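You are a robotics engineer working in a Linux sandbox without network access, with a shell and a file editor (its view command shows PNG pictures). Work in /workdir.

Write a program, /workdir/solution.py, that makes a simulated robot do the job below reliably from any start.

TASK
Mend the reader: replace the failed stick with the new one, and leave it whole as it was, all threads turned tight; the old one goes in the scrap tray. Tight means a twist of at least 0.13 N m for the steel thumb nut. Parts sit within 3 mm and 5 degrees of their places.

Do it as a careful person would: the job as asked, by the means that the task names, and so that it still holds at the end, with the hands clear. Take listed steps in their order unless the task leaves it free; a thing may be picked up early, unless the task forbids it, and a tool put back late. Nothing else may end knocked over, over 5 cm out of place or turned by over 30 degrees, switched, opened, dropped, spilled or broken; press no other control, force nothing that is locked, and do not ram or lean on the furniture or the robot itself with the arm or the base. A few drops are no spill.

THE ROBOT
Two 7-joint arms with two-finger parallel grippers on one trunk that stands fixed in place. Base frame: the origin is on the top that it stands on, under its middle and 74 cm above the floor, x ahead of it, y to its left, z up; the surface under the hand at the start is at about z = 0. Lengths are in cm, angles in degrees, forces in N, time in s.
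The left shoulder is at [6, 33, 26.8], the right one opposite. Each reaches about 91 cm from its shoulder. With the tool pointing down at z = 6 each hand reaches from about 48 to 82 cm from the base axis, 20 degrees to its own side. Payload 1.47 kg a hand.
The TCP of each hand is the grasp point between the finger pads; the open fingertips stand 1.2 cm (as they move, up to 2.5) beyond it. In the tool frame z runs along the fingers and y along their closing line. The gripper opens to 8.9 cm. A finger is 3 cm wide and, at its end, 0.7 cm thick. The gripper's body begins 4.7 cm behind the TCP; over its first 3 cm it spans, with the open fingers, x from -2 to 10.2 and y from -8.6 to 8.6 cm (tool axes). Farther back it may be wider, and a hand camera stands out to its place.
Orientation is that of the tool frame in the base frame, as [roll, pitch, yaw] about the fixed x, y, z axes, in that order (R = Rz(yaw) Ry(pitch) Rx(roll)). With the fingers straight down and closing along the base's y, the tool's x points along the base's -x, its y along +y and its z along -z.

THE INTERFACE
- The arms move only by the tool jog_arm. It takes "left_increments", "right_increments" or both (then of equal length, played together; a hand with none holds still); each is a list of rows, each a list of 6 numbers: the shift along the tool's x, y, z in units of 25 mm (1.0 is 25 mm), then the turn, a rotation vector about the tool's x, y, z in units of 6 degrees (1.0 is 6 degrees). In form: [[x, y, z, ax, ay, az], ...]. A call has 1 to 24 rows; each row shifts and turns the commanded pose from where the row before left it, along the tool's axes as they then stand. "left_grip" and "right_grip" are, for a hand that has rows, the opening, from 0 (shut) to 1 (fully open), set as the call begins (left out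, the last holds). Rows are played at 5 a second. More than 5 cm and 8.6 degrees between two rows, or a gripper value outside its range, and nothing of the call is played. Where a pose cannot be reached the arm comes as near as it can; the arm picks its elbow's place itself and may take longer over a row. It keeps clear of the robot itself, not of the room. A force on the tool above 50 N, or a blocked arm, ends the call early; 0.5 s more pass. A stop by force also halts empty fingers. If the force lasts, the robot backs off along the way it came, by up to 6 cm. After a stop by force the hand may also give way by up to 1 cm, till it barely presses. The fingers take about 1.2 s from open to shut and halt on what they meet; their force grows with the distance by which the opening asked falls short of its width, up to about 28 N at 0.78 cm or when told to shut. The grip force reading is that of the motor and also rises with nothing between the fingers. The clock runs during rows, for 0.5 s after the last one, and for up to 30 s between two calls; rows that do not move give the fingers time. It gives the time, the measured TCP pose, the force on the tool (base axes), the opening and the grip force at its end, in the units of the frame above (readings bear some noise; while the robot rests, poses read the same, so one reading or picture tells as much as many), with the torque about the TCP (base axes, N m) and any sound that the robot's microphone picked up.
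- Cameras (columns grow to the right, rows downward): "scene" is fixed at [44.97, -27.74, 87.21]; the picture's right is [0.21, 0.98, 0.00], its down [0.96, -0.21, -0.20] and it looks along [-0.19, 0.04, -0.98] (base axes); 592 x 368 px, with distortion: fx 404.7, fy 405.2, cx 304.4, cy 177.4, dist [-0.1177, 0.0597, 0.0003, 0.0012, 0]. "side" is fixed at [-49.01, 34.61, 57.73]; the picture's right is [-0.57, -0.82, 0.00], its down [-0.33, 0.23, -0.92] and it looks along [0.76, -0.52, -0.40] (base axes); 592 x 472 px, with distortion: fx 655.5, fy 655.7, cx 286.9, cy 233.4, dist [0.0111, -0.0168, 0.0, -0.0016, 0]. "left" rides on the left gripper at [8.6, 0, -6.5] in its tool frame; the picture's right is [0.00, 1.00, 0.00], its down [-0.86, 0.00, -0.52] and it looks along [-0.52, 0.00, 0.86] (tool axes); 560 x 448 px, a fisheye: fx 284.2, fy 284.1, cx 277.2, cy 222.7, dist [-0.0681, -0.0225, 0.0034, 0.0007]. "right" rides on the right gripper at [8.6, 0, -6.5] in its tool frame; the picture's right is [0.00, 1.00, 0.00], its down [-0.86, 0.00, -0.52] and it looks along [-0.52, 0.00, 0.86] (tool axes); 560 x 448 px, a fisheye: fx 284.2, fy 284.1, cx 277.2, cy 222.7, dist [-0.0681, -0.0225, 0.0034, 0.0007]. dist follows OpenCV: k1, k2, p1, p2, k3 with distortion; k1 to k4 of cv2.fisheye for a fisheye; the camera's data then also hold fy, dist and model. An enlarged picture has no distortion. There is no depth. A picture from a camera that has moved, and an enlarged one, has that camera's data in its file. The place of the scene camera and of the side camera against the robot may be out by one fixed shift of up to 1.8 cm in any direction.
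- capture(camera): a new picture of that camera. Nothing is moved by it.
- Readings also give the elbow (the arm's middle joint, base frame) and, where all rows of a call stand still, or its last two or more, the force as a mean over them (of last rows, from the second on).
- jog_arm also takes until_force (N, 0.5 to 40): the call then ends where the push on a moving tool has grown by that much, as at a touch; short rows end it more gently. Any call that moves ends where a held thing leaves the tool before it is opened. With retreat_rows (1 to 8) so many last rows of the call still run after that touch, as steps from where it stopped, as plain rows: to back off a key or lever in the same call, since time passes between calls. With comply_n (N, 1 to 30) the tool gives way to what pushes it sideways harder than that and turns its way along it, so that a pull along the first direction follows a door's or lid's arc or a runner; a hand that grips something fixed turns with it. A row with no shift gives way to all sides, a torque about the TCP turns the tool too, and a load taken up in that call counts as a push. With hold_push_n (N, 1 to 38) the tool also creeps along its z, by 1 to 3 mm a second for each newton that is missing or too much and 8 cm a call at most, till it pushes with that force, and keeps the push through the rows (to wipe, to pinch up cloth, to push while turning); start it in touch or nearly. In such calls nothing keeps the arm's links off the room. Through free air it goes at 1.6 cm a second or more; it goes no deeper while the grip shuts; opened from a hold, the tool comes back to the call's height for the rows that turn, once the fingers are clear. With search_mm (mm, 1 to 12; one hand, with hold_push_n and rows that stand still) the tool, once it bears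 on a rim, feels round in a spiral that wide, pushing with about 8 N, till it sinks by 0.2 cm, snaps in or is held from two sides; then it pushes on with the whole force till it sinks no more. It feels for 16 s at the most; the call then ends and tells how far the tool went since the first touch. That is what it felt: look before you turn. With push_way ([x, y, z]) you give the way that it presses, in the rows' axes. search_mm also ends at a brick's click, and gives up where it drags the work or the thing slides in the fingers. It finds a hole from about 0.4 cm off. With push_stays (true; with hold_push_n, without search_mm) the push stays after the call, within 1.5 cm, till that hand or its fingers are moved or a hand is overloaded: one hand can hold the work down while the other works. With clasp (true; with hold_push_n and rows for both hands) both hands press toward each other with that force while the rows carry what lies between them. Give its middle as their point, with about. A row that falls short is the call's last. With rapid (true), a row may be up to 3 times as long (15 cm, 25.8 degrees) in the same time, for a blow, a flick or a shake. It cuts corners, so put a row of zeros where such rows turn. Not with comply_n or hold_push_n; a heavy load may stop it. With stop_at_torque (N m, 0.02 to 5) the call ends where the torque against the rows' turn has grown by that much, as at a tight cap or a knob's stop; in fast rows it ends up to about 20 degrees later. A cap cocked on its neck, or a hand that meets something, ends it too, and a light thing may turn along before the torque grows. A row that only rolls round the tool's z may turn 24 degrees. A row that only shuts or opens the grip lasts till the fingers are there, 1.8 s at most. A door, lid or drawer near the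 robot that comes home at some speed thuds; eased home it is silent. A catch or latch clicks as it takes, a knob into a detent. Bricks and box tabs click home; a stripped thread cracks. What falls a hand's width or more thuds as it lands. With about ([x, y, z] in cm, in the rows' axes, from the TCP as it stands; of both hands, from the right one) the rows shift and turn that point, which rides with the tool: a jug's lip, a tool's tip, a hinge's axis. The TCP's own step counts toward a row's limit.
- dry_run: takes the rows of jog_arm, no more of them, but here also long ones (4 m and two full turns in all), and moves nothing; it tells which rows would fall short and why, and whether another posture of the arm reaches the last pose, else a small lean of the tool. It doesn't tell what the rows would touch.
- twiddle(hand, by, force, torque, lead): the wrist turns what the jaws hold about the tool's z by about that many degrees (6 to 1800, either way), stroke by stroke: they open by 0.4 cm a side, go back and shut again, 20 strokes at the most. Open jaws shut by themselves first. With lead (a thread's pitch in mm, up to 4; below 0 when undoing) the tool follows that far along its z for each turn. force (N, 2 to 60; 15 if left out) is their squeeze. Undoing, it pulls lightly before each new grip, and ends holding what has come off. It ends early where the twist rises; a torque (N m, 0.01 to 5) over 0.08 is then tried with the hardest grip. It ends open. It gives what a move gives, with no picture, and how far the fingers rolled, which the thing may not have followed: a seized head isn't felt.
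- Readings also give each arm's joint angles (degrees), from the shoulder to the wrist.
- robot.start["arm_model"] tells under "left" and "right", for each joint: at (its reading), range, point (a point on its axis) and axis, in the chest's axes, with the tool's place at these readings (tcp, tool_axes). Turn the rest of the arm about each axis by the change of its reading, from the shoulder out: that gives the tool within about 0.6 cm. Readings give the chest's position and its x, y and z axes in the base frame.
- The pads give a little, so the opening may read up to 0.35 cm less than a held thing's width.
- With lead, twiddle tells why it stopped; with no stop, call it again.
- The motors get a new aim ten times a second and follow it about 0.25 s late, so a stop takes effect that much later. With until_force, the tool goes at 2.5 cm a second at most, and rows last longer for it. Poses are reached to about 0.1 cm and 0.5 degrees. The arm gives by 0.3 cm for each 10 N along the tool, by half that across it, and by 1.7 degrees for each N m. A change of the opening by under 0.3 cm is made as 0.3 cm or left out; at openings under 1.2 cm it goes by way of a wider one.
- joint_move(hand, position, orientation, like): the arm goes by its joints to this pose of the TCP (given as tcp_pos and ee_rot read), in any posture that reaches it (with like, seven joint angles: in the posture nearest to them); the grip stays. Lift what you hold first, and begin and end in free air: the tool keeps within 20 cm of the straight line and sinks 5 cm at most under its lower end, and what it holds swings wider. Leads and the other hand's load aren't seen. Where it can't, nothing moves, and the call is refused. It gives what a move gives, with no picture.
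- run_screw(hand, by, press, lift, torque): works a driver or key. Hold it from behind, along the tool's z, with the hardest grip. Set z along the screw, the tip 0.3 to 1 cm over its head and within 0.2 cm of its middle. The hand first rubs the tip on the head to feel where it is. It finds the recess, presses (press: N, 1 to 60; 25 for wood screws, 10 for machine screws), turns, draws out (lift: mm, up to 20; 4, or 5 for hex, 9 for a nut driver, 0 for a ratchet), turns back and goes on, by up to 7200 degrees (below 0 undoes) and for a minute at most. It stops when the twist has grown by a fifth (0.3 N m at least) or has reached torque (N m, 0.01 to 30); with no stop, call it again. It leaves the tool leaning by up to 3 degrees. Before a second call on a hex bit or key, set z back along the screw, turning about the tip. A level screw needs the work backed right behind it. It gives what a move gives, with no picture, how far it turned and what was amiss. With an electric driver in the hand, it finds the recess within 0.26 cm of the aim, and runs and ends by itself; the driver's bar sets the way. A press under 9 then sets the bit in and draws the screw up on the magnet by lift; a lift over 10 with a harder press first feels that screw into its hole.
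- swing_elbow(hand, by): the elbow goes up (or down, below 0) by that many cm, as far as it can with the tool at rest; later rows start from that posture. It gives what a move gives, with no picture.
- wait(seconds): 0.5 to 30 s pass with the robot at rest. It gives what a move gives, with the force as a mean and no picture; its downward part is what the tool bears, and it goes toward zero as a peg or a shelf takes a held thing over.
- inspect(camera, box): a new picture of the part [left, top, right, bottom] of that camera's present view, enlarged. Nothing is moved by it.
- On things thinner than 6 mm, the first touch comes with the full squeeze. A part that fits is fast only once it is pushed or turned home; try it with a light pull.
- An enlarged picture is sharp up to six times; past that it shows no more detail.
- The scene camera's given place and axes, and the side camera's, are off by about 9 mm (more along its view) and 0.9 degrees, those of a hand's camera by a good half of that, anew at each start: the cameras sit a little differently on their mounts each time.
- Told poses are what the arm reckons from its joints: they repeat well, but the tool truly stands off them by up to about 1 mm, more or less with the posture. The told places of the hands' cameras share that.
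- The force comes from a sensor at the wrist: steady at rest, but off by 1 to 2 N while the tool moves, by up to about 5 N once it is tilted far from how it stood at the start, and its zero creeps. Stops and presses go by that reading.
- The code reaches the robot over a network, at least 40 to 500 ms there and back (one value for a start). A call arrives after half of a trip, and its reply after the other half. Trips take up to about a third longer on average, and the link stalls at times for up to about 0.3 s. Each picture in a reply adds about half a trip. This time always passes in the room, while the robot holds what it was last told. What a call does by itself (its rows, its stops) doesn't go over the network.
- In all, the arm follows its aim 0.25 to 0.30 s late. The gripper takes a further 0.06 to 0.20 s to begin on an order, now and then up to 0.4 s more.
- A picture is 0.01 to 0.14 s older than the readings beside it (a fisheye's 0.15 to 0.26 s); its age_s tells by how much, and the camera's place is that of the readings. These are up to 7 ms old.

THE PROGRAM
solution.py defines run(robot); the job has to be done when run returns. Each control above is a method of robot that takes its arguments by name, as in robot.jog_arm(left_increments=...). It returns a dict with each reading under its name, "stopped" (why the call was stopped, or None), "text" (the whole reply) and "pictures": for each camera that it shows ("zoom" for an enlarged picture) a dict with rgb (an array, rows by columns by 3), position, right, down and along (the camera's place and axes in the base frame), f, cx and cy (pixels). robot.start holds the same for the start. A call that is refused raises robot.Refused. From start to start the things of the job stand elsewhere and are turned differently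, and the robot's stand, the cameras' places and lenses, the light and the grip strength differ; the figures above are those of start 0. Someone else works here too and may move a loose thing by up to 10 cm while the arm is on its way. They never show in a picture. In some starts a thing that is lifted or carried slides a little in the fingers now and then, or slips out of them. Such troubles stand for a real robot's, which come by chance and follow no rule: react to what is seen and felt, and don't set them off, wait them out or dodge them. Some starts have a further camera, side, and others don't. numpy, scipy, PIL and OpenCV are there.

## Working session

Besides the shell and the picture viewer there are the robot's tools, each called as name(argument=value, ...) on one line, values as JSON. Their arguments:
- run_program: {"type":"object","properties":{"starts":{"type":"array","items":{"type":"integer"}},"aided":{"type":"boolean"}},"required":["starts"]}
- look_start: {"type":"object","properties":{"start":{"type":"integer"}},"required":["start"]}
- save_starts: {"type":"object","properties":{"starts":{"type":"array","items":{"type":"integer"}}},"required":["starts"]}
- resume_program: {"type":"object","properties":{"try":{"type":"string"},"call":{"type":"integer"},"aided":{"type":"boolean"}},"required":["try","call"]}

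Start 0 reads:
time_s: 0.0
left_tcp_pos: [38.92, -4.41, 29.84]
left_ee_rot: [180.0, 0.0, 180.0]
left_force: [-0.1, -0.1, 0.1]
left_wrist_torque: [0.02, -0.01, 0.0]
left_grip_width: 8.89
left_finger_force: 0.1
left_joint angles: [43.9, 3.7, 4.9, 100.9, -0.3, 75.3, -131.1]
left_elbow: [10.79, 27.7, 55.71]
right_tcp_pos: [36.19, -45.61, 26.37]
right_ee_rot: [-179.9, 0.1, 180.0]
right_force: [0.1, -0.1, 0.1]
right_wrist_torque: [0.01, 0.02, 0.0]
right_grip_width: 8.89
right_finger_force: 0.0
right_joint angles: [-66.9, -37.5, 35.4, 137.6, 21.3, 75.3, 136.9]
right_elbow: [3.1, -18.48, 52.7]
chest position: [-0.01, 0.01, 26.8]
chest axes: [[1.0, 0.0, 0.0], [0.0, 1.0, 0.0], [0.0, 0.0, 1.0]]
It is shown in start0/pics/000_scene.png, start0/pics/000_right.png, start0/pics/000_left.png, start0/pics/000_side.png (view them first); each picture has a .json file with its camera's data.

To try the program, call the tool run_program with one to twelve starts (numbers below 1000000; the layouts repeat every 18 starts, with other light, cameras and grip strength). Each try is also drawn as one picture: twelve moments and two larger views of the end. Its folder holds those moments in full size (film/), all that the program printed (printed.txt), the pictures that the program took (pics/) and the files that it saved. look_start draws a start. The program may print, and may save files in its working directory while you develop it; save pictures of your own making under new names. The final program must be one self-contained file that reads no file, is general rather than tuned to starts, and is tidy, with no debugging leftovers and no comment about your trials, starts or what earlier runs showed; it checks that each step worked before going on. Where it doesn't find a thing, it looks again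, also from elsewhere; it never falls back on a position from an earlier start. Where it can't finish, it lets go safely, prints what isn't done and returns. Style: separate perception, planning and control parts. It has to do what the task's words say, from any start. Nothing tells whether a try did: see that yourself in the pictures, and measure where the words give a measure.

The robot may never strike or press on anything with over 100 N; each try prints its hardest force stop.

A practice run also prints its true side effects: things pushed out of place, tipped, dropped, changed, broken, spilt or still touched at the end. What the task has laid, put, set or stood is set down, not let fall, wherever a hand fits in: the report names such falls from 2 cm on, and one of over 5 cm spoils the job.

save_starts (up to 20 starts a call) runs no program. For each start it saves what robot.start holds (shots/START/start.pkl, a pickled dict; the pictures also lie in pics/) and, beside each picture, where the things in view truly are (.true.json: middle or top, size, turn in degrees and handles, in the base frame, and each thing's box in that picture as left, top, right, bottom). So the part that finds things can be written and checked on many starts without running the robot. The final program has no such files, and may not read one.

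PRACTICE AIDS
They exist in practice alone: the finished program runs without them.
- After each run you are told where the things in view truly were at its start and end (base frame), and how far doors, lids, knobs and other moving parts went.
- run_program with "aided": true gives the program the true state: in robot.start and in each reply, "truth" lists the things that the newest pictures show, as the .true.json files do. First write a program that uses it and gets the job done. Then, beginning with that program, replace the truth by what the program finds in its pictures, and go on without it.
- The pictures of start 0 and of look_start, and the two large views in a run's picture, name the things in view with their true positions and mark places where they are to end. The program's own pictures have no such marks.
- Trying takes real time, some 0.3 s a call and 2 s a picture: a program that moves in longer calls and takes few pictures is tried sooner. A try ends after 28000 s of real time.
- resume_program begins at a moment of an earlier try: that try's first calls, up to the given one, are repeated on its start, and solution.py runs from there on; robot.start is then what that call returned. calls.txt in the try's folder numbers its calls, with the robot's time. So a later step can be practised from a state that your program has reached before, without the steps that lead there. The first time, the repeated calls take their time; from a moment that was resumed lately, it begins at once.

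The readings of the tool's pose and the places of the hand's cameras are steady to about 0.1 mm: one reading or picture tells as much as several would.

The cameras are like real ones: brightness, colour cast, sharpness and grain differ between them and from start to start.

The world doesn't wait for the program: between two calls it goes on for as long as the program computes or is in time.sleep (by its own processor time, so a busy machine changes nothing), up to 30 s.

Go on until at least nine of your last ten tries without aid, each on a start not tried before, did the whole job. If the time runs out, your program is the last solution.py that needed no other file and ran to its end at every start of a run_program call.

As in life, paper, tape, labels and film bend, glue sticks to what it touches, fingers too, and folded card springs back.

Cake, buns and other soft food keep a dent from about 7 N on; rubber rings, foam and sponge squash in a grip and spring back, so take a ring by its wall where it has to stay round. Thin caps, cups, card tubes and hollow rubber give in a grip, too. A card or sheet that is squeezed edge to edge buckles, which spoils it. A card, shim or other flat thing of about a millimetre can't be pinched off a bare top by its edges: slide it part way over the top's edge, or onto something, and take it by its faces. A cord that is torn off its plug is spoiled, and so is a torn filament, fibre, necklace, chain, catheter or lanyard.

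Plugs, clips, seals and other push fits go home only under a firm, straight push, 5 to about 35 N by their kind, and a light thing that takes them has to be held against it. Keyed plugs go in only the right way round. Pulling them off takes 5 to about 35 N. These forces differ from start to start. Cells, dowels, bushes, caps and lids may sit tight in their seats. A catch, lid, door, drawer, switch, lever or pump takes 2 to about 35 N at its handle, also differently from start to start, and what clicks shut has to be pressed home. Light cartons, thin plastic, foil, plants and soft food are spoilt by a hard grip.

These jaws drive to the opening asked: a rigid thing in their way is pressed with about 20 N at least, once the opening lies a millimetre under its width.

```bash
cd /workdir; ls -laR . | head -50; cat start0/pics/*.json; nproc; free -g; python3 -c "import cv2, scipy, numpy; print(cv2.__version__, scipy.__version__, numpy.__version__)"; pip list 2>/dev/null
```

```text
.:
total 16
drwxr-xr-x  4 agent agent 4096 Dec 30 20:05 .
drwxr-xr-x 22 root  root  4096 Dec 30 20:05 ..
drwxr-xr-x  2 agent agent 4096 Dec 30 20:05 pics
drwxr-xr-x  3 agent agent 4096 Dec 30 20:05 start0

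./pics:
total 8
drwxr-xr-x 2 agent agent 4096 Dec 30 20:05 .
drwxr-xr-x 4 agent agent 4096 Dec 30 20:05 ..

./start0:
total 12
drwxr-xr-x 3 agent agent 4096 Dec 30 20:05 .
drwxr-xr-x 4 agent agent 4096 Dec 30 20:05 ..
drwxr-xr-x 2 agent agent 4096 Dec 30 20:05 pics

./start0/pics:
total 1452
drwxr-xr-x 2 agent agent   4096 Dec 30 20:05 .
drwxr-xr-x 3 agent agent   4096 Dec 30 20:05 ..
-rw-r--r-- 1 agent agent    270 Jan  1  1970 000_left.json
-rw-r--r-- 1 agent agent 398128 Jan  1  1970 000_left.png
-rw-r--r-- 1 agent agent    271 Jan  1  1970 000_right.json
-rw-r--r-- 1 agent agent 316837 Jan  1  1970 000_right.png
-rw-r--r-- 1 agent agent    273 Jan  1  1970 000_scene.json
-rw-r--r-- 1 agent agent 337785 Jan  1  1970 000_scene.png
-rw-r--r-- 1 agent agent    272 Jan  1  1970 000_side.json
-rw-r--r-- 1 agent agent 398700 Jan  1  1970 000_side.png
{"position": [30.34, -4.48, 36.36], "right": [0.0008, 1.0, -0.0008], "down": [0.8562, -0.0002, 0.5167], "along": [0.5167, -0.001, -0.8562], "f": 284.2, "cx": 277.2, "cy": 222.7, "fy": 284.1, "dist": [-0.0681, -0.0225, 0.0034, 0.0007], "model": "fisheye", "age_s": 0.213}{"position": [27.57, -45.59, 32.75], "right": [0.0013, 1.0, -0.0022], "down": [0.8553, 0.0001, 0.5182], "along": [0.5182, -0.0026, -0.8553], "f": 284.2, "cx": 277.2, "cy": 222.7, "fy": 284.1, "dist": [-0.0681, -0.0225, 0.0034, 0.0007], "model": "fisheye", "age_s": 0.195}{"position": [44.97, -27.74, 87.21], "right": [0.2124, 0.9772, 0.0], "down": [0.9584, -0.2083, -0.1952], "along": [-0.1907, 0.0415, -0.9808], "f": 404.7, "cx": 304.4, "cy": 177.4, "fy": 405.2, "dist": [-0.1177, 0.0597, 0.0003, 0.0012, 0], "model": "radial", "age_s": 0.108}{"position": [-49.01, 34.61, 57.73], "right": [-0.5681, -0.823, 0.0], "down": [-0.3271, 0.2258, -0.9176], "along": [0.7552, -0.5213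, -0.3974], "f": 655.5, "cx": 286.9, "cy": 233.4, "fy": 655.7, "dist": [0.0111, -0.0168, 0.0, -0.0016, 0], "model": "radial", "age_s": 0.093}2
               total        used        free      shared  buff/cache   available
Mem:               3           0           3           0           0           3
Swap:              0           0           0
4.12.0 1.16.1 2.3.5
```

View /workdir/start0/pics/000_scene.png

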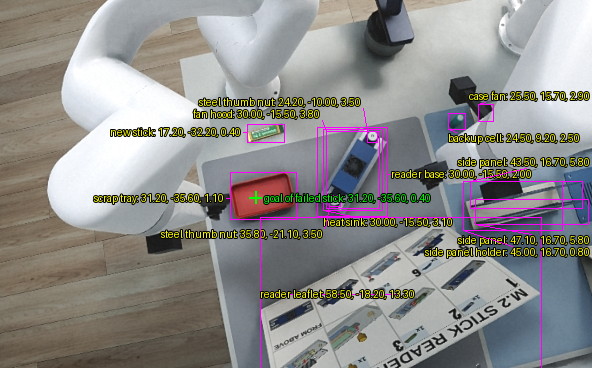

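View /workdir/start0/pics/000_right.png

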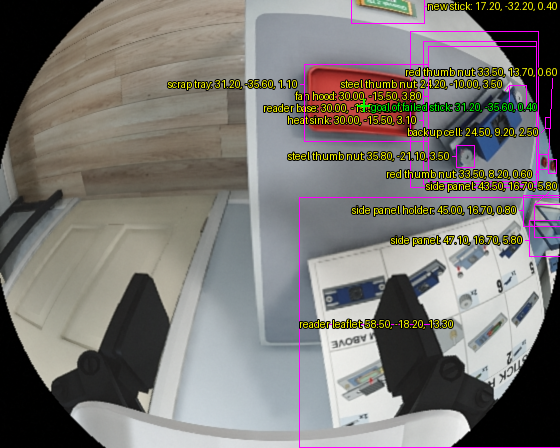

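View /workdir/start0/pics/000_left.png

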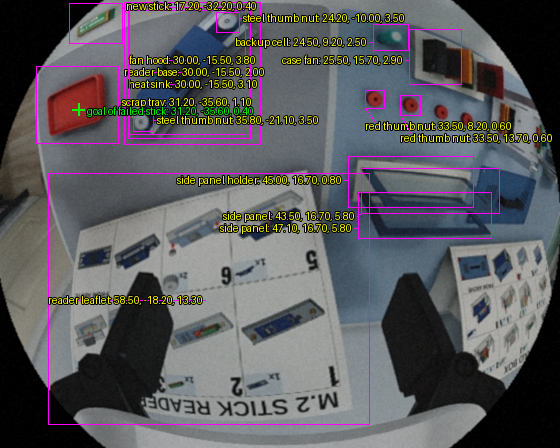

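View /workdir/start0/pics/000_side.png

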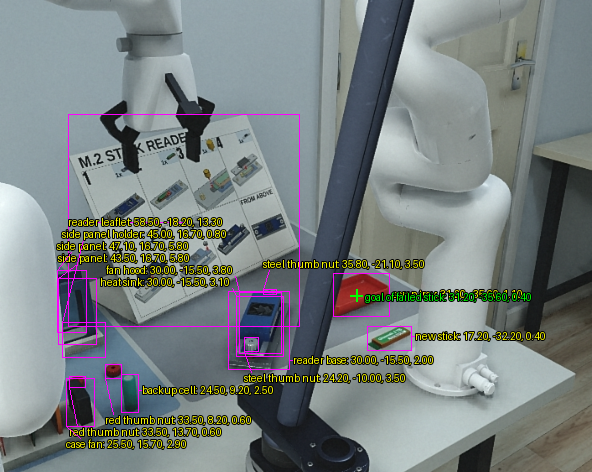

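save_starts(starts=[0,1,2,3,4,5,6,7,8,9,10,11,12,13,14,15,16,17])

```text
shots/0: start.pkl, pics/000_scene.true.json, pics/000_right.true.json, pics/000_left.true.json, pics/000_side.true.json
shots/1: start.pkl, pics/000_scene.true.json, pics/000_right.true.json, pics/000_left.true.json, pics/000_side.true.json
shots/2: start.pkl, pics/000_scene.true.json, pics/000_right.true.json, pics/000_left.true.json, pics/000_side.true.json
shots/3: start.pkl, pics/000_scene.true.json, pics/000_right.true.json, pics/000_left.true.json, pics/000_side.true.json
shots/4: start.pkl, pics/000_scene.true.json, pics/000_right.true.json, pics/000_left.true.json, pics/000_side.true.json
shots/5: start.pkl, pics/000_scene.true.json, pics/000_right.true.json, pics/000_left.true.json, pics/000_side.true.json
shots/6: start.pkl, pics/000_scene.true.json, pics/000_right.true.json, pics/000_left.true.json, pics/000_side.true.json
shots/7: start.pkl, pics/000_scene.true.json, pics/000_right.true.json, pics/000_left.true.json, pics/000_side.true.json
shots/8: start.pkl, pics/000_scene.true.json, pics/000_right.true.json, pics/000_left.true.json, pics/000_side.true.json
shots/9: start.pkl, pics/000_scene.true.json, pics/000_right.true.json, pics/000_left.true.json, pics/000_side.true.json
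shots/10: start.pkl, pics/000_scene.true.json, pics/000_right.true.json, pics/000_left.true.json, pics/000_side.true.json
shots/11: start.pkl, pics/000_scene.true.json, pics/000_right.true.json, pics/000_left.true.json, pics/000_side.true.json
shots/12: start.pkl, pics/000_scene.true.json, pics/000_right.true.json, pics/000_left.true.json, pics/000_side.true.json
shots/13: start.pkl, pics/000_scene.true.json, pics/000_right.true.json, pics/000_left.true.json, pics/000_side.true.json
shots/14: start.pkl, pics/000_scene.true.json, pics/000_right.true.json, pics/000_left.true.json, pics/000_side.true.json
shots/15: start.pkl, pics/000_scene.true.json, pics/000_right.true.json, pics/000_left.true.json, pics/000_side.true.json
shots/16: start.pkl, pics/000_scene.true.json, pics/000_right.true.json, pics/000_left.true.json, pics/000_side.true.json
shots/17: start.pkl, pics/000_scene.true.json, pics/000_right.true.json, pics/000_left.true.json, pics/000_side.true.json
```

```bash
cd /workdir; ls shots/0 shots/0/pics; cat shots/0/pics/000_scene.true.json; echo; python3 -c "
import pickle,numpy as np
s=pickle.load(open('shots/0/start.pkl','rb'))
for k,v in s.items():
    if k=='pictures':
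        for c,p in v.items(): print(c,{a:(b.shape if a=='rgb' else b) for a,b in p.items()})
    else: print(k,':',v)
"
```

```text
shots/0:
pics
start.pkl

shots/0/pics:
000_left.json
000_left.png
000_left.true.json
000_right.json
000_right.png
000_right.true.json
000_scene.json
000_scene.png
000_scene.true.json
000_side.json
000_side.png
000_side.true.json
{"time_s": 0.0, "things": [{"name": "reader base", "centre": [30.0, -15.5, 2.0], "size": [18.8, 6.6, 3.9], "yaw": -44.0, "tilt": 0, "foot_top_z": [0.0, 3.9], "box": [317, 127, 387, 216]}, {"name": "heat sink", "centre": [30.0, -15.5, 3.1], "size": [18.0, 4.4, 1.7], "yaw": -44.0, "tilt": 0, "foot_top_z": [2.2, 3.9], "box": [323, 129, 382, 210]}, {"name": "fan hood", "centre": [30.0, -15.5, 3.8], "size": [18.0, 4.8, 2.4], "yaw": -44.0, "tilt": 0, "foot_top_z": [2.6, 5.0], "box": [326, 131, 379, 208]}, {"name": "new stick", "centre": [17.2, -32.2, 0.4], "size": [2.2, 0.8, 8.2], "yaw": 3.0, "tilt": 90, "foot_top_z": [0.0, 0.8], "box": [247, 124, 284, 142]}, {"name": "steel thumb nut", "centre": [24.2, -10.0, 3.5], "size": [2.2, 2.2, 1.1], "yaw": -44.0, "tilt": 0, "foot_top_z": [2.9, 4.0], "box": [367, 131, 377, 142]}, {"name": "steel thumb nut", "centre": [35.8, -21.1, 3.5], "size": [2.2, 2.2, 1.1], "yaw": -44.0, "tilt": 0, "foot_top_z": [2.9, 4.0], "box": [329, 195, 340, 206]}, {"name": "scrap tray", "top": [31.2, -35.6, 0.4], "size": [12.2, 6.7], "yaw": 91.0}, {"name": "scrap tray", "centre": [31.2, -35.6, 1.1], "size": [13.0, 7.5, 2.2], "yaw": 91.0, "tilt": 0, "foot_top_z": [0.0, 2.2], "box": [230, 172, 296, 219]}, {"name": "reader leaflet", "centre": [58.5, -18.2, 13.3], "size": [42.0, 19.3, 26.5], "yaw": -76.0, "tilt": 0, "foot_top_z": [0.0, 26.5], "box": [260, 217, 541, 377]}, {"name": "side panel", "centre": [43.5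, 16.7, 5.8], "size": [19.1, 0.3, 10.9], "yaw": -90.0, "tilt": 3, "foot_top_z": [0.4, 11.3], "box": [470, 181, 582, 208]}, {"name": "red thumb nut", "centre": [33.5, 8.2, 0.6], "size": [2.2, 2.2, 1.1], "yaw": -90.0, "tilt": 0, "foot_top_z": [0.0, 1.1]}, {"name": "side panel", "centre": [47.1, 16.7, 5.8], "size": [19.1, 0.3, 10.9], "yaw": -90.0, "tilt": 3, "foot_top_z": [0.4, 11.3], "box": [475, 199, 588, 224]}, {"name": "backup cell", "centre": [24.5, 9.2, 2.5], "size": [1.8, 1.8, 5.0], "yaw": -90.0, "tilt": 0, "foot_top_z": [0.0, 5.0], "box": [448, 113, 465, 129]}, {"name": "red thumb nut", "centre": [33.5, 13.7, 0.6], "size": [2.2, 2.2, 1.1], "yaw": -90.0, "tilt": 0, "foot_top_z": [0.0, 1.1]}, {"name": "case fan", "centre": [25.5, 15.7, 2.9], "size": [1.5, 5.0, 5.0], "yaw": -90.0, "tilt": 0, "foot_top_z": [0.4, 5.4], "box": [478, 104, 493, 121]}, {"name": "side panel holder", "centre": [45.0, 16.7, 0.8], "size": [20.6, 6.2, 1.6], "yaw": -90.0, "tilt": 0, "foot_top_z": [0.0, 1.6], "box": [463, 181, 562, 230]}]}
stopped : None
text : time_s: 0.0
left_tcp_pos: [38.92, -4.41, 29.84]
left_ee_rot: [180.0, 0.0, 180.0]
left_force: [-0.1, -0.1, 0.1]
left_wrist_torque: [0.02, -0.01, 0.0]
left_grip_width: 8.89
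left_finger_force: 0.1
left_joint angles: [43.9, 3.7, 4.9, 100.9, -0.3, 75.3, -131.1]
left_elbow: [10.79, 27.7, 55.71]
right_tcp_pos: [36.19, -45.61, 26.37]
right_ee_rot: [-179.9, 0.1, 180.0]
right_force: [0.1, -0.1, 0.1]
right_wrist_torque: [0.01, 0.02, 0.0]
right_grip_width: 8.89
right_finger_force: 0.0
right_joint angles: [-66.9, -37.5, 35.4, 137.6, 21.3, 75.3, 136.9]
right_elbow: [3.1, -18.48, 52.7]
chest position: [-0.01, 0.01, 26.8]
chest axes: [[1.0, 0.0, 0.0], [0.0, 1.0, 0.0], [0.0, 0.0, 1.0]]
time_s : 0.0
left_tcp_pos : [38.92, -4.41, 29.84]
left_ee_rot : [180.0, 0.0, 180.0]
left_force : [-0.1, -0.1, 0.1]
left_wrist_torque : [0.02, -0.01, 0.0]
left_grip_width : 8.89
left_finger_force : 0.1
left_joint angles : [43.9, 3.7, 4.9, 100.9, -0.3, 75.3, -131.1]
left_elbow : [10.79, 27.7, 55.71]
right_tcp_pos : [36.19, -45.61, 26.37]
right_ee_rot : [-179.9, 0.1, 180.0]
right_force : [0.1, -0.1, 0.1]
right_wrist_torque : [0.01, 0.02, 0.0]
right_grip_width : 8.89
right_finger_force : 0.0
right_joint angles : [-66.9, -37.5, 35.4, 137.6, 21.3, 75.3, 136.9]
right_elbow : [3.1, -18.48, 52.7]
chest position : [-0.01, 0.01, 26.8]
chest axes : [[1.0, 0.0, 0.0], [0.0, 1.0, 0.0], [0.0, 0.0, 1.0]]
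scene {'position': array([ 44.97, -27.74,  87.21]), 'right': array([0.2124, 0.9772, 0.    ]), 'down': array([ 0.9584, -0.2083, -0.1952]), 'along': array([-0.1907,  0.0415, -0.9808]), 'f': 404.7, 'cx': 304.4, 'cy': 177.4, 'fy': 405.2, 'dist': array([-0.1177,  0.0597,  0.0003,  0.0012,  0.    ]), 'model': 'radial', 'age_s': 0.108, 'rgb': (368, 592, 3)}
right {'position': array([ 27.57, -45.59,  32.75]), 'right': array([ 0.0013,  1.    , -0.0022]), 'down': array([8.553e-01, 1.000e-04, 5.182e-01]), 'along': array([ 0.5182, -0.0026, -0.8553]), 'f': 284.2, 'cx': 277.2, 'cy': 222.7, 'fy': 284.1, 'dist': array([-0.0681, -0.0225,  0.0034,  0.0007]), 'model': 'fisheye', 'age_s': 0.195, 'rgb': (448, 560, 3)}
left {'position': array([30.34, -4.48, 36.36]), 'right': array([ 8.e-04,  1.e+00, -8.e-04]), 'down': array([ 8.562e-01, -2.000e-04,  5.167e-01]), 'along': array([ 0.5167, -0.001 , -0.8562]), 'f': 284.2, 'cx': 277.2, 'cy': 222.7, 'fy': 284.1, 'dist': array([-0.0681, -0.0225,  0.0034,  0.0007]), 'model': 'fisheye', 'age_s': 0.213, 'rgb': (448, 560, 3)}
side {'position': array([-49.01,  34.61,  57.73]), 'right': array([-0.5681, -0.823 ,  0.    ]), 'down': array([-0.3271,  0.2258, -0.9176]), 'along': array([ 0.7552, -0.5213, -0.3974]), 'f': 655.5, 'cx': 286.9, 'cy': 233.4, 'fy': 655.7, 'dist': array([ 0.0111, -0.0168,  0.    , -0.0016,  0.    ]), 'model': 'radial', 'age_s': 0.093, 'rgb': (472, 592, 3)}
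arm_model : {'left': {'at': [43.94, 3.74, 4.91, 100.94, -0.34, 75.34, -131.07], 'range': [[-175.0, 175.0], [-116.0, 118.0], [-175.0, 175.0], [-3.0, 181.0], [-175.0, 175.0], [-95.0, 178.0], [-175.0, 175.0]], 'point': [[6.0, 33.0, 0.0], [6.0, 33.0, 0.0], [7.38, 31.67, 29.24], [10.82, 27.73, 28.9], [33.92, 1.3, 27.72], [33.92, 1.3, 27.72], [38.91, -4.43, 18.02]], 'axis': [[0.0, 0.0, -1.0], [0.6939, 0.7201, 0.0], [-0.047, 0.0452, -0.9979], [0.7529, 0.6581, -0.0056], [-0.6356, 0.7293, 0.2532], [0.7539, 0.657, 0.0001], [0.0, -0.0002, 1.0]], 'slides': [False, False, False, False, False, False, False], 'tcp': [38.91, -4.42, 3.04], 'tool_axes': [[-1.0, 0.0, 0.0], [0.0, 1.0, 0.0002], [0.0, 0.0002, -1.0]]}, 'right': {'at': [-66.94, -37.46, 35.38, 137.59, 21.34, 75.3, 136.89], 'range': [[-175.0, 175.0], [-116.0, 118.0], [-175.0, 175.0], [-3.0, 181.0], [-175.0, 175.0], [-95.0, 178.0], [-175.0, 175.0]], 'point': [[6.0, -33.0, 0.0], [6.0, -33.0, 0.0], [-0.98, -16.6, 23.26], [3.15, -18.54, 25.86], [30.59, -40.39, 24.23], [30.59, -40.39, 24.23], [36.15, -45.6, 14.55]], 'axis': [[0.0, 0.0, 1.0], [0.9201, 0.3917, 0.0], [-0.2383, 0.5596, 0.7938], [0.5702, 0.7422, -0.3521], [0.7062, -0.6618, -0.2516], [0.6839, 0.7296, 0.0001], [0.0017, -0.0014, -1.0]], 'slides': [False, False, False, False, False, False, False], 'tcp': [36.17, -45.62, -0.43], 'tool_axes': [[-1.0, 0.0007, -0.0017], [0.0007, 1.0, -0.0014], [0.0017, -0.0014, -1.0]]}}
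```

```bash
cd /workdir; mkdir -p dev; python3 -c "
import pickle,numpy as np,cv2
ims=[]
for i in range(18):
    s=pickle.load(open(f'shots/{i}/start.pkl','rb'))
    im=s['pictures']['scene']['rgb'][:,:,::-1].copy()
    print(i,im.shape,list(s['pictures']),s['left_tcp_pos'],s['right_tcp_pos'],s['pictures']['scene']['position'],s.get('chest position'))
    im=cv2.resize(im,(592,368))
    cv2.putText(im,str(i),(5,25),0,1,(0,0,255),2)
    ims.append(im)
for k in range(2):
    cv2.imwrite(f'dev/scenes{k}.png',np.vstack([np.hstack(ims[k*9+r*3:k*9+r*3+3]) for r in range(3)]))
"
```

```text
0 (368, 592, 3) ['scene', 'right', 'left', 'side'] [38.92, -4.41, 29.84] [36.19, -45.61, 26.37] [ 44.97 -27.74  87.21] [-0.01, 0.01, 26.8]
1 (368, 592, 3) ['scene', 'right', 'left', 'side'] [37.92, 9.76, 29.28] [37.28, -27.41, 33.58] [-0.39 -9.99 88.34] [0.0, -0.02, 26.79]
2 (368, 592, 3) ['scene', 'right', 'left', 'side'] [38.69, 5.9, 31.47] [41.01, -21.28, 30.05] [ -5.89  10.55 121.17] [-0.01, 0.01, 26.79]
3 (368, 592, 3) ['scene', 'right', 'left', 'side'] [34.83, 17.9, 33.77] [35.94, -15.71, 33.75] [-15.98   1.62 129.35] [-0.02, -0.0, 26.8]
4 (368, 592, 3) ['scene', 'right', 'left', 'side'] [35.47, 16.64, 32.47] [44.5, -12.64, 27.3] [18.63 -1.24 94.11] [0.02, 0.0, 26.82]
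5 (368, 592, 3) ['scene', 'right', 'left', 'side'] [45.61, 7.99, 25.76] [36.27, -28.78, 31.54] [-10.36  -8.71  90.44] [0.01, 0.01, 26.81]
6 (368, 592, 3) ['scene', 'right', 'left', 'side'] [46.01, 27.12, 24.69] [36.72, -13.81, 33.65] [-10.71  35.85  82.87] [-0.03, 0.0, 26.79]
7 (368, 592, 3) ['scene', 'right', 'left', 'side'] [37.52, 11.25, 29.73] [37.57, -27.02, 34.3] [-2.03 10.65 92.16] [0.02, 0.01, 26.81]
8 (368, 592, 3) ['scene', 'right', 'left', 'side'] [43.92, 14.62, 25.56] [53.59, -32.4, 23.73] [ -4.89 -12.84  95.06] [0.02, 0.02, 26.81]
9 (368, 592, 3) ['scene', 'right', 'left', 'side'] [39.12, -1.3, 23.78] [40.57, -49.59, 25.93] [-4.37 -7.42 87.21] [-0.01, 0.0, 26.8]
10 (368, 592, 3) ['scene', 'right', 'left', 'side'] [44.99, 10.96, 27.82] [35.36, -16.87, 32.69] [  1.87 -15.98  94.41] [-0.01, -0.0, 26.79]
11 (368, 592, 3) ['scene', 'right', 'left', 'side'] [46.16, 3.21, 30.87] [52.53, -40.78, 24.33] [ 3.61 -3.33 88.62] [-0.0, -0.0, 26.79]
12 (368, 592, 3) ['scene', 'right', 'left', 'side'] [38.53, 6.95, 30.91] [54.45, -32.96, 25.71] [  9.29 -20.44  87.84] [-0.01, 0.01, 26.81]
13 (368, 592, 3) ['scene', 'right', 'left', 'side'] [38.9, 4.66, 29.59] [36.92, -27.88, 34.13] [ 7.81 -4.57 91.51] [0.01, 0.01, 26.79]
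14 (368, 592, 3) ['scene', 'right', 'left', 'side'] [44.81, 11.61, 26.02] [41.87, -19.71, 29.25] [ 4.36 -2.79 87.27] [0.01, -0.01, 26.79]
15 (368, 592, 3) ['scene', 'right', 'left', 'side'] [45.76, -7.05, 25.7] [18.64, -70.99, 31.67] [ 27.31 -45.4  100.47] [-0.01, 0.01, 26.79]
16 (368, 592, 3) ['scene', 'right', 'left', 'side'] [37.47, 11.46, 33.24] [38.08, -26.3, 29.03] [32.48 -7.79 93.57] [-0.0, -0.0, 26.79]
17 (368, 592, 3) ['scene', 'right', 'left', 'side'] [38.48, 7.32, 30.83] [38.33, -25.91, 32.09] [  2.73 -37.55  91.8 ] [-0.0, 0.02, 26.8]
```

View /workdir/dev/scenes0.png

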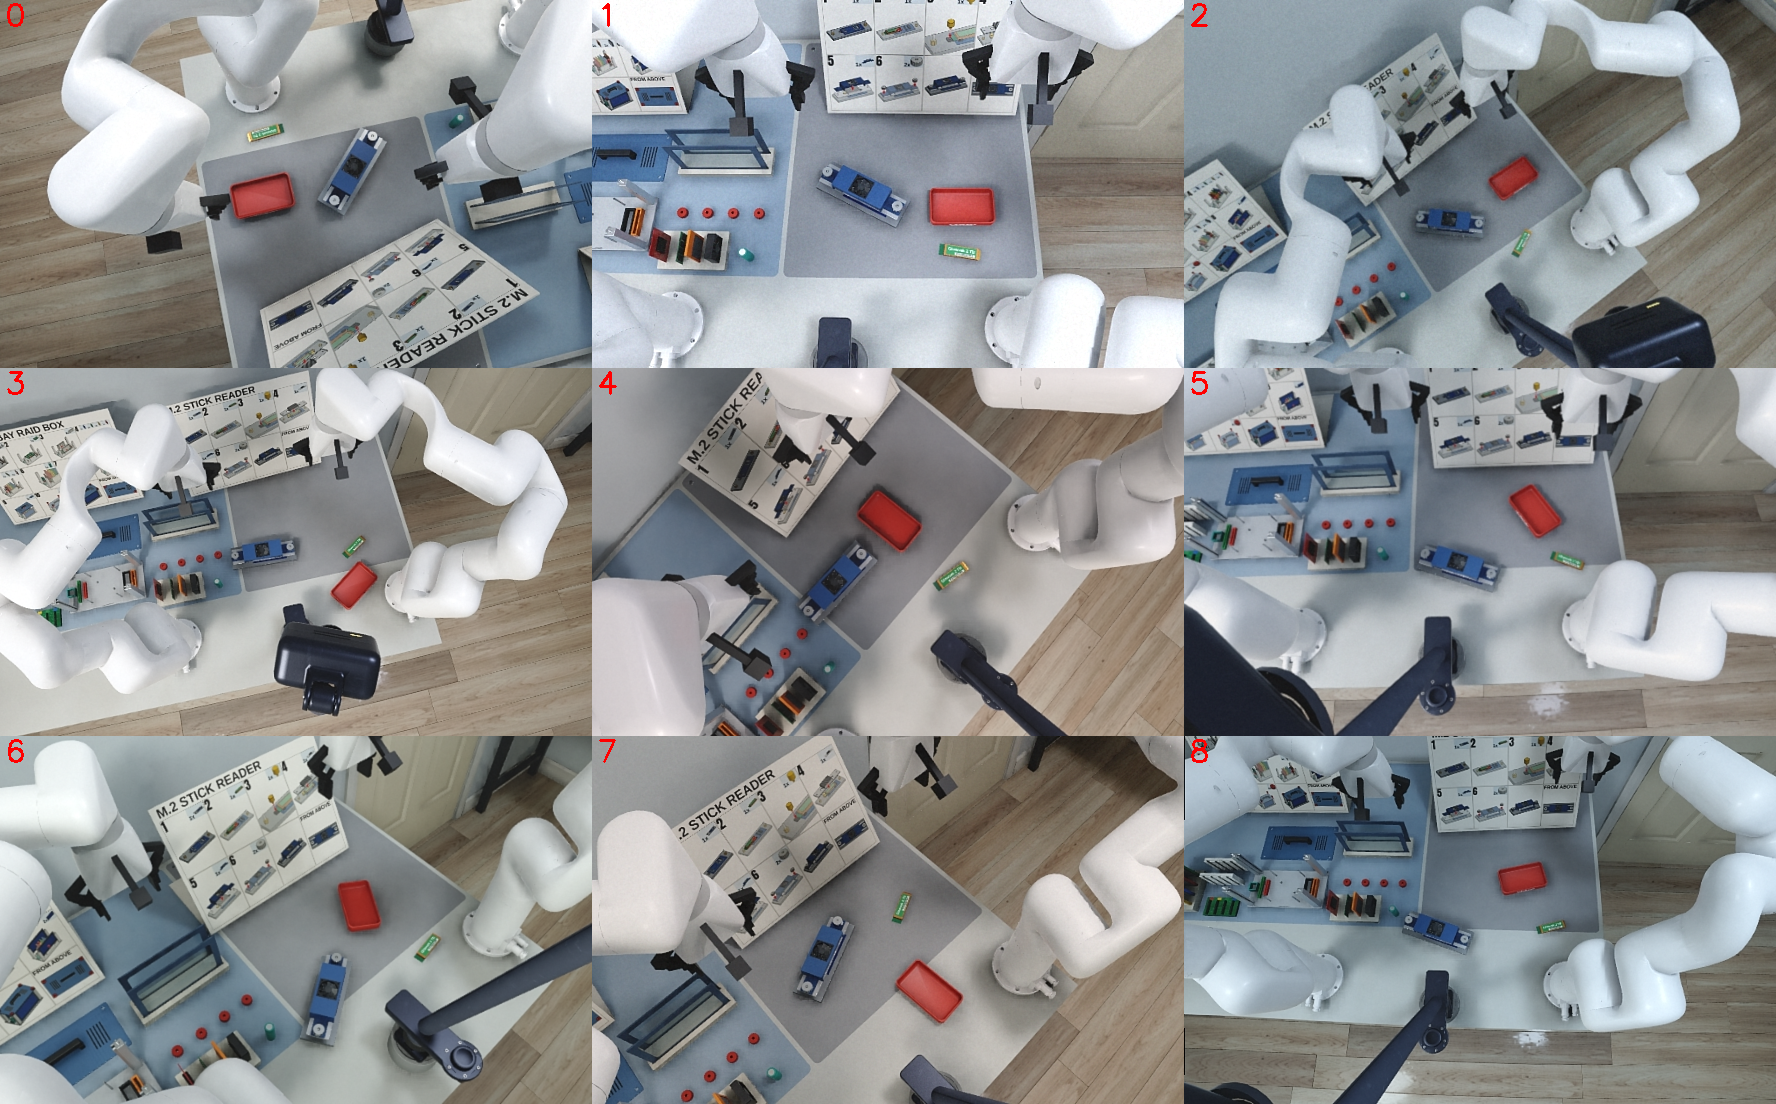

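View /workdir/dev/scenes1.png

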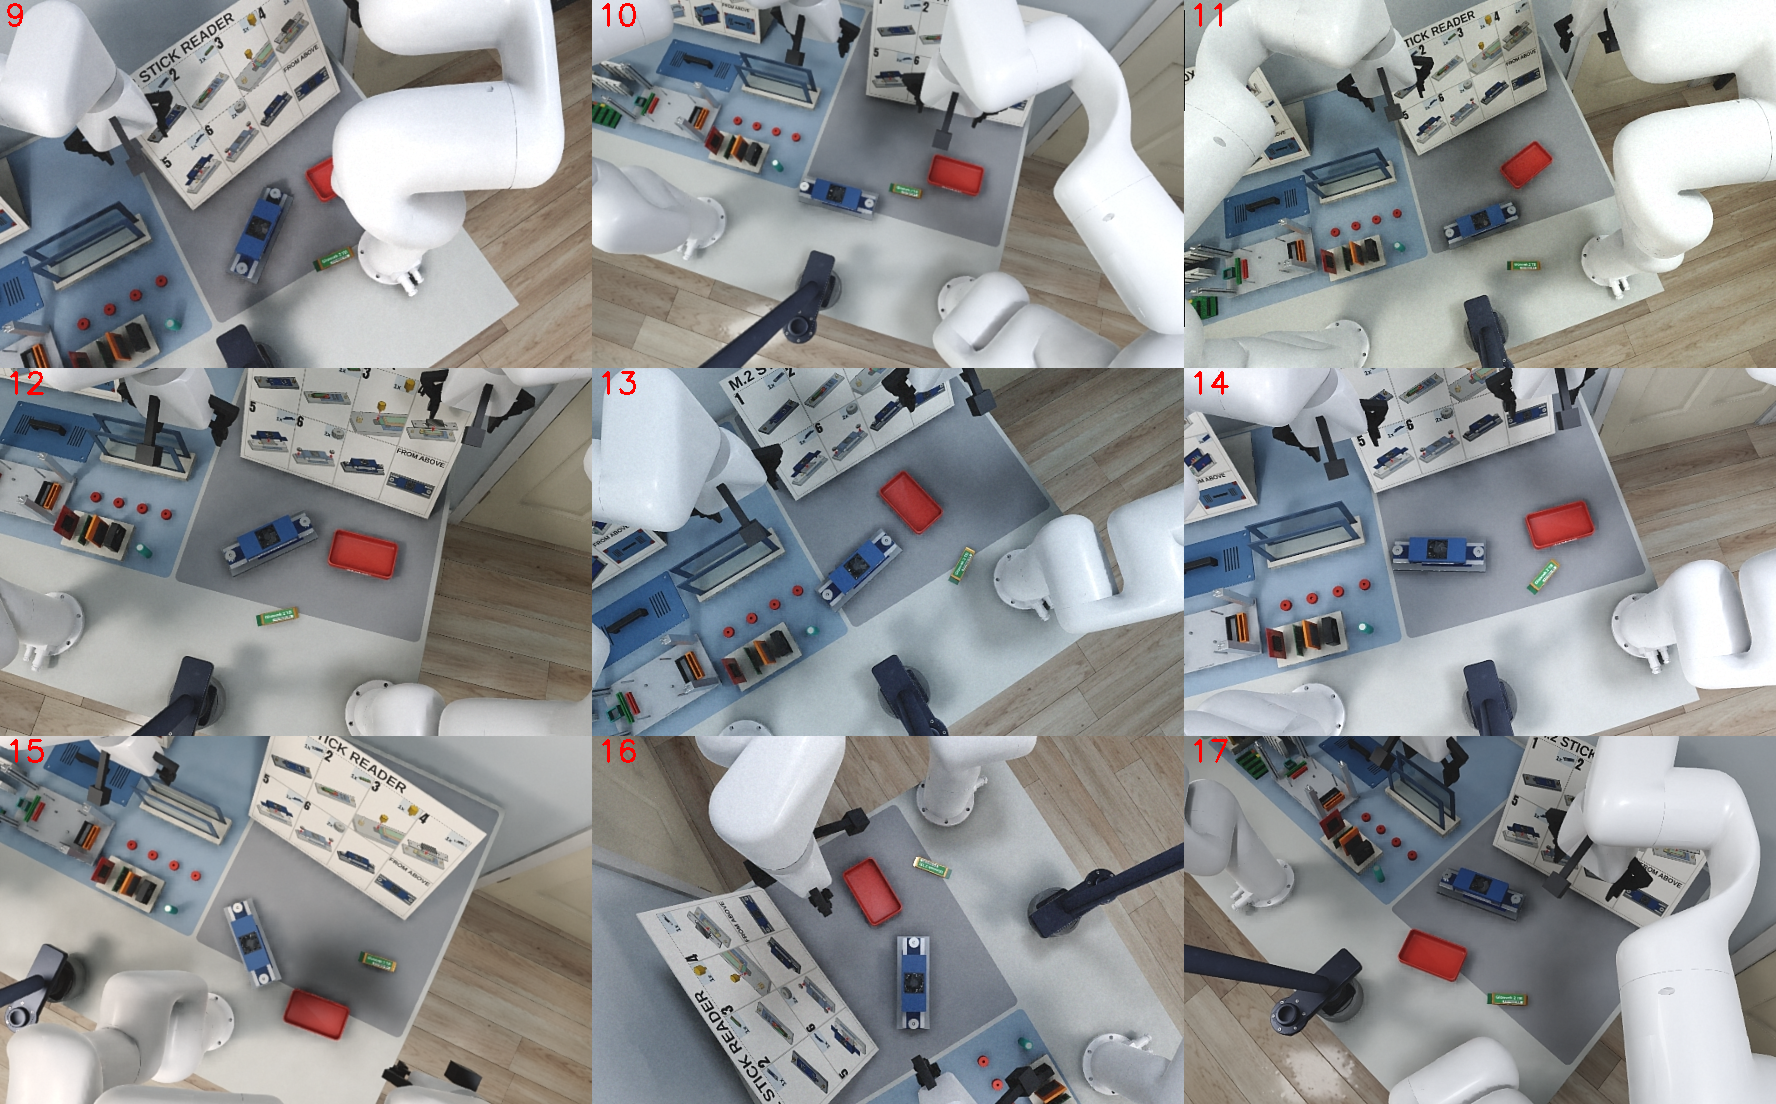

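```bash
cd /workdir; cat > dev/truth.py <<'E'
import json,glob,sys
def things(i):
    out={}
    for f in sorted(glob.glob(f'/workdir/shots/{i}/pics/*.true.json')):
        for t in json.load(open(f))['things']:
            key=(t['name'],tuple(t.get('centre',t.get('top'))))
            out[key]=t
    return list(out.values())
if __name__=='__main__':
  names=set()
  for i in range(18):
    print('---',i)
    oth=set()
    for t in things(i):
        if t['name'] in('reader base','new stick','scrap tray','reader leaflet','failed stick','fan hood') and 'centre' in t:
            print('  ',t['name'],t['centre'],t['size'],t['yaw'])
        elif 'centre' in t: oth.add(t['name'])
    print('  ',sorted(oth))
E
python3 dev/truth.py
```

```text
--- 0
   reader base [30.0, -15.5, 2.0] [18.8, 6.6, 3.9] -44.0
   fan hood [30.0, -15.5, 3.8] [18.0, 4.8, 2.4] -44.0
   new stick [17.2, -32.2, 0.4] [2.2, 0.8, 8.2] 3.0
   scrap tray [31.2, -35.6, 1.1] [13.0, 7.5, 2.2] 91.0
   reader leaflet [58.5, -18.2, 13.3] [42.0, 19.3, 26.5] -76.0
   ['backup cell', 'case fan', 'heat sink', 'red thumb nut', 'side panel', 'side panel holder', 'steel thumb nut']
--- 1
   reader base [32.9, -3.1, 2.0] [18.8, 6.6, 3.9] -117.0
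   fan hood [32.9, -3.1, 3.8] [18.0, 4.8, 2.4] -117.0
   new stick [20.9, -22.6, 0.4] [2.2, 0.8, 8.2] -9.0
   scrap tray [30.0, -23.3, 1.1] [13.0, 7.5, 2.2] -90.0
   ['backup cell', 'case fan', 'heat sink', 'red thumb nut', 'side panel', 'side panel holder', 'steel thumb nut']
--- 2
   reader base [29.4, -1.4, 2.0] [18.8, 6.6, 3.9] -131.0
   fan hood [29.4, -1.4, 3.8] [18.0, 4.8, 2.4] -131.0
   new stick [13.7, -14.3, 0.4] [2.2, 0.8, 8.2] 26.0
   scrap tray [30.0, -23.3, 1.1] [13.0, 7.5, 2.2] -90.0
   reader leaflet [59.4, -4.2, 13.3] [42.0, 19.3, 26.5] -83.0
   ['backup cell', 'case fan', 'heat sink', 'red thumb nut', 'side panel', 'side panel holder', 'steel thumb nut']
--- 3
   reader base [25.8, 5.0, 2.0] [18.8, 6.6, 3.9] -93.0
   fan hood [25.8, 5.0, 3.8] [18.0, 4.8, 2.4] -93.0
   new stick [22.4, -21.6, 0.4] [2.2, 0.8, 8.2] 33.0
   ['backup cell', 'case fan', 'dust filter', 'heat sink', 'red thumb nut', 'side panel', 'side panel holder', 'steel thumb nut']
--- 4
   reader base [30.1, 5.2, 2.0] [18.8, 6.6, 3.9] -92.0
   fan hood [30.1, 5.2, 3.8] [18.0, 4.8, 2.4] -92.0
   new stick [12.5, -11.9, 0.4] [2.2, 0.8, 8.2] -13.0
   reader leaflet [56.2, -15.0, 13.3] [42.0, 19.3, 26.5] -85.0
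   scrap tray [30.2, -12.1, 1.1] [13.0, 7.5, 2.2] 2.0
   ['backup cell', 'case fan', 'heat sink', 'red thumb nut', 'side panel', 'side panel holder', 'steel thumb nut']
--- 5
   reader base [21.0, -3.7, 2.0] [18.8, 6.6, 3.9] -110.0
   fan hood [21.0, -3.7, 3.8] [18.0, 4.8, 2.4] -110.0
   new stick [21.9, -29.5, 0.4] [2.2, 0.8, 8.2] -24.0
   scrap tray [35.0, -22.6, 1.1] [13.0, 7.5, 2.2] -149.0
   ['backup cell', 'case fan', 'heat sink', 'red thumb nut', 'side panel', 'side panel holder', 'steel thumb nut']
--- 6
   reader base [18.1, 5.8, 2.0] [18.8, 6.6, 3.9] -55.0
   fan hood [18.1, 5.8, 3.8] [18.0, 4.8, 2.4] -55.0
   new stick [12.8, -19.3, 0.4] [2.2, 0.8, 8.2] 9.0
   failed stick [18.3, 5.5, 1.8] [2.2, 0.8, 8.2] 35.0
   ['heat sink', 'red thumb nut', 'retaining plug', 'side panel', 'side panel holder', 'steel thumb nut']
--- 7
   reader base [36.9, -3.7, 2.0] [18.8, 6.6, 3.9] -64.0
   fan hood [36.9, -3.7, 3.8] [18.0, 4.8, 2.4] -64.0
   new stick [34.5, -24.7, 0.4] [2.2, 0.8, 8.2] 27.0
   failed stick [37.1, -3.9, 1.8] [2.2, 0.8, 8.2] 26.0
   ['backup cell', 'case fan', 'dust filter', 'heat sink', 'red thumb nut', 'side panel', 'side panel holder', 'steel thumb nut']
--- 8
   reader base [19.3, 2.0, 2.0] [18.8, 6.6, 3.9] -108.0
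   fan hood [19.3, 2.0, 3.8] [18.0, 4.8, 2.4] -108.0
   new stick [21.9, -29.2, 0.4] [2.2, 0.8, 8.2] 15.0
   reader leaflet [61.9, -15.9, 13.3] [42.0, 19.3, 26.5] -85.0
   ['case fan', 'dust filter', 'heat sink', 'red thumb nut', 'side panel', 'side panel holder', 'steel thumb nut']
--- 9
   reader base [22.1, -12.9, 2.0] [18.8, 6.6, 3.9] -52.0
   fan hood [22.1, -12.9, 3.8] [18.0, 4.8, 2.4] -52.0
   new stick [10.5, -22.9, 0.4] [2.2, 0.8, 8.2] -8.0
   reader leaflet [47.3, -21.9, 13.3] [42.0, 19.3, 26.5] -78.0
   scrap tray [25.0, -33.3, 1.1] [13.0, 7.5, 2.2] -90.0
   ['backup cell', 'heat sink', 'red thumb nut', 'side panel', 'side panel holder', 'steel thumb nut']
--- 10
   reader base [21.5, 2.7, 2.0] [18.8, 6.6, 3.9] -88.0
   fan hood [21.5, 2.7, 3.8] [18.0, 4.8, 2.4] -88.0
   new stick [27.9, -12.6, 0.4] [2.2, 0.8, 8.2] 3.0
   failed stick [21.5, 2.4, 1.8] [2.2, 0.8, 8.2] 2.0
   scrap tray [35.0, -23.3, 1.1] [13.0, 7.5, 2.2] -90.0
   ['backup cell', 'heat sink', 'red thumb nut', 'side panel', 'side panel holder', 'steel thumb nut']
--- 11
   reader base [24.2, -6.5, 2.0] [18.8, 6.6, 3.9] -87.0
   fan hood [24.2, -6.5, 3.8] [18.0, 4.8, 2.4] -87.0
   new stick [11.3, -13.2, 0.4] [2.2, 0.8, 8.2] -18.0
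   reader leaflet [61.4, -14.4, 13.3] [42.0, 19.3, 26.5] -78.0
   scrap tray [35.7, -22.7, 1.1] [13.0, 7.5, 2.2] 111.0
   ['backup cell', 'case fan', 'heat sink', 'red thumb nut', 'side panel', 'side panel holder', 'steel thumb nut']
--- 12
   reader base [32.8, -4.5, 2.0] [18.8, 6.6, 3.9] -50.0
   fan hood [32.8, -4.5, 3.8] [18.0, 4.8, 2.4] -50.0
   new stick [18.9, -10.0, 0.4] [2.2, 0.8, 8.2] 26.0
   failed stick [33.0, -4.7, 1.8] [2.2, 0.8, 8.2] 40.0
   reader leaflet [57.7, -14.8, 13.3] [42.0, 19.3, 26.5] -96.0
   scrap tray [35.0, -23.3, 1.1] [13.0, 7.5, 2.2] -90.0
   ['backup cell', 'case fan', 'heat sink', 'red thumb nut', 'side panel', 'steel thumb nut']
--- 13
   reader base [25.6, -4.8, 2.0] [18.8, 6.6, 3.9] -78.0
   fan hood [25.6, -4.8, 3.8] [18.0, 4.8, 2.4] -78.0
   new stick [15.1, -23.6, 0.4] [2.2, 0.8, 8.2] 29.0
   reader leaflet [56.1, -21.5, 13.3] [42.0, 19.3, 26.5] -88.0
   ['backup cell', 'case fan', 'heat sink', 'red thumb nut', 'side panel', 'side panel holder', 'steel thumb nut']
--- 14
   reader base [30.4, 2.1, 2.0] [18.8, 6.6, 3.9] -106.0
   fan hood [30.4, 2.1, 3.8] [18.0, 4.8, 2.4] -106.0
   new stick [20.7, -17.0, 0.4] [2.2, 0.8, 8.2] 33.0
   reader leaflet [59.1, -7.6, 13.3] [42.0, 19.3, 26.5] -85.0
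   scrap tray [30.0, -23.3, 1.1] [13.0, 7.5, 2.2] -90.0
   ['backup cell', 'heat sink', 'red thumb nut', 'side panel', 'side panel holder', 'steel thumb nut']
--- 15
   reader base [25.6, -34.8, 2.0] [18.8, 6.6, 3.9] -134.0
   fan hood [25.6, -34.8, 3.8] [18.0, 4.8, 2.4] -134.0
   new stick [33.8, -61.1, 0.4] [2.2, 0.8, 8.2] 8.0
   ['controller card', 'dust filter', 'heat sink', 'red thumb nut', 'side panel', 'side panel holder', 'steel thumb nut']
--- 16
   reader base [32.4, -2.9, 2.0] [18.8, 6.6, 3.9] -121.0
   fan hood [32.4, -2.9, 3.8] [18.0, 4.8, 2.4] -121.0
   new stick [16.4, -21.3, 0.4] [2.2, 0.8, 8.2] 38.0
   scrap tray [30.0, -23.3, 1.1] [13.0, 7.5, 2.2] -90.0
   reader leaflet [57.1, -14.8, 13.3] [42.0, 19.3, 26.5] -84.0
   ['backup cell', 'case fan', 'heat sink', 'red thumb nut', 'side panel', 'side panel holder', 'steel thumb nut']
--- 17
   reader base [36.8, -5.4, 2.0] [18.8, 6.6, 3.9] -69.0
   fan hood [36.8, -5.4, 3.8] [18.0, 4.8, 2.4] -69.0
   new stick [22.9, -25.4, 0.4] [2.2, 0.8, 8.2] 39.0
   reader leaflet [60.9, -17.9, 13.3] [42.0, 19.3, 26.5] -81.0
   ['backup cell', 'case fan', 'dust filter', 'heat sink', 'red thumb nut', 'side panel', 'side panel holder', 'steel thumb nut']
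```

```bash
cd /workdir; cat > solution.py <<'E'
import numpy as np, cv2, pickle
def run(robot):
    r = robot.inspect(camera="side", box=[60,110,300,330]); print(r['text']); print({k:v for k,v in r['pictures']['zoom'].items() if k!='rgb'}, r['pictures']['zoom']['rgb'].shape)
    for b in ([70,130,170,220],[150,120,250,210],[90,200,200,310],[190,170,300,280]):
        r = robot.inspect(camera="side", box=b)
    r = robot.inspect(camera="side", box=[215,280,305,375])
    r = robot.inspect(camera="side", box=[355,310,425,365])
    r = robot.inspect(camera="scene", box=[305,120,400,220])
    r = robot.inspect(camera="scene", box=[235,110,300,155])
    r = robot.inspect(camera="left", box=[60,190,360,430]); print({k:v for k,v in r['pictures']['zoom'].items() if k!='rgb'}, r['pictures']['zoom']['rgb'].shape)
    print([m for m in dir(robot) if not m.startswith('_')])
E
```

```text
(no output)
```

run_program(starts=[0], aided=true)

```text
start 0: the program ran to its end; ended at 5 s after 10 calls; force stops 0; side effects: none; picture: runs/002_start0/film.png
truly, at the start (base frame, cm): reader base middle [30.0, -15.5, 2.0], turned -44.0 degrees; heat sink middle [30.0, -15.5, 3.1], turned -44.0 degrees; fan hood middle [30.0, -15.5, 3.8], turned -44.0 degrees; new stick middle [17.2, -32.2, 0.4], turned 3.0 degrees; steel thumb nut middle [24.2, -10.0, 3.5], turned -44.0 degrees; steel thumb nut middle [35.8, -21.1, 3.5], turned -44.0 degrees; scrap tray top [31.2, -35.6, 0.4], turned 91.0 degrees; scrap tray middle [31.2, -35.6, 1.1], turned 91.0 degrees; reader leaflet middle [58.5, -18.2, 13.3], turned -76.0 degrees; side panel middle [43.5, 16.7, 5.8], turned -90.0 degrees; red thumb nut middle [33.5, 8.2, 0.6], turned -90.0 degrees; side panel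 middle [47.1, 16.7, 5.8], turned -90.0 degrees; backup cell middle [24.5, 9.2, 2.5], turned -90.0 degrees; red thumb nut middle [33.5, 13.7, 0.6], turned -90.0 degrees; case fan middle [25.5, 15.7, 2.9], turned -90.0 degrees; side panel holder middle [45.0, 16.7, 0.8], turned -90.0 degrees
truly, at the end (base frame, cm): reader base middle [30.0, -15.5, 2.0], turned -44.0 degrees; heat sink middle [30.0, -15.5, 3.1], turned -44.0 degrees; fan hood middle [30.0, -15.5, 3.8], turned -44.0 degrees; new stick middle [17.2, -32.2, 0.4], turned 3.0 degrees; steel thumb nut middle [24.2, -10.0, 3.5], turned -44.0 degrees; steel thumb nut middle [35.8, -21.1, 3.5], turned -44.0 degrees; scrap tray top [31.2, -35.6, 0.4], turned 91.0 degrees; scrap tray middle [31.2, -35.6, 1.1], turned 91.0 degrees; reader leaflet middle [58.5, -18.2, 13.3], turned -76.0 degrees; side panel middle [43.5, 16.7, 5.8], turned -90.0 degrees; red thumb nut middle [33.5, 8.2, 0.6], turned -90.0 degrees; side panel middle [47.1, 16.7, 5.8], turned -90.0 degrees; backup cell middle [24.5, 9.2, 2.5], turned -90.0 degrees; red thumb nut middle [33.5, 13.7, 0.6], turned -90.0 degrees; case fan middle [25.5, 15.7, 2.9], turned -90.0 degrees; side panel holder middle [45.0, 16.7, 0.8], turned -90.0 degrees
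2.17 times; it has an f, cx and cy of its own
{'position': array([-49.01,  34.61,  57.73]), 'right': array([-0.5681, -0.823 ,  0.    ]), 'down': array([-0.3271,  0.2258, -0.9176]), 'along': array([ 0.7552, -0.5213, -0.3974]), 'f': 1419.6, 'cx': 526.7, 'cy': 266.9, 'age_s': 0.112} (476, 592, 3)
{'position': array([30.34, -4.47, 36.36]), 'right': array([ 8.e-04,  1.e+00, -8.e-04]), 'down': array([ 8.562e-01, -3.000e-04,  5.167e-01]), 'along': array([ 0.5168, -0.001 , -0.8562]), 'f': 219.4, 'cx': 470.4, 'cy': 89.3, 'age_s': 0.189} (560, 560, 3)
['Refused', 'start']
```

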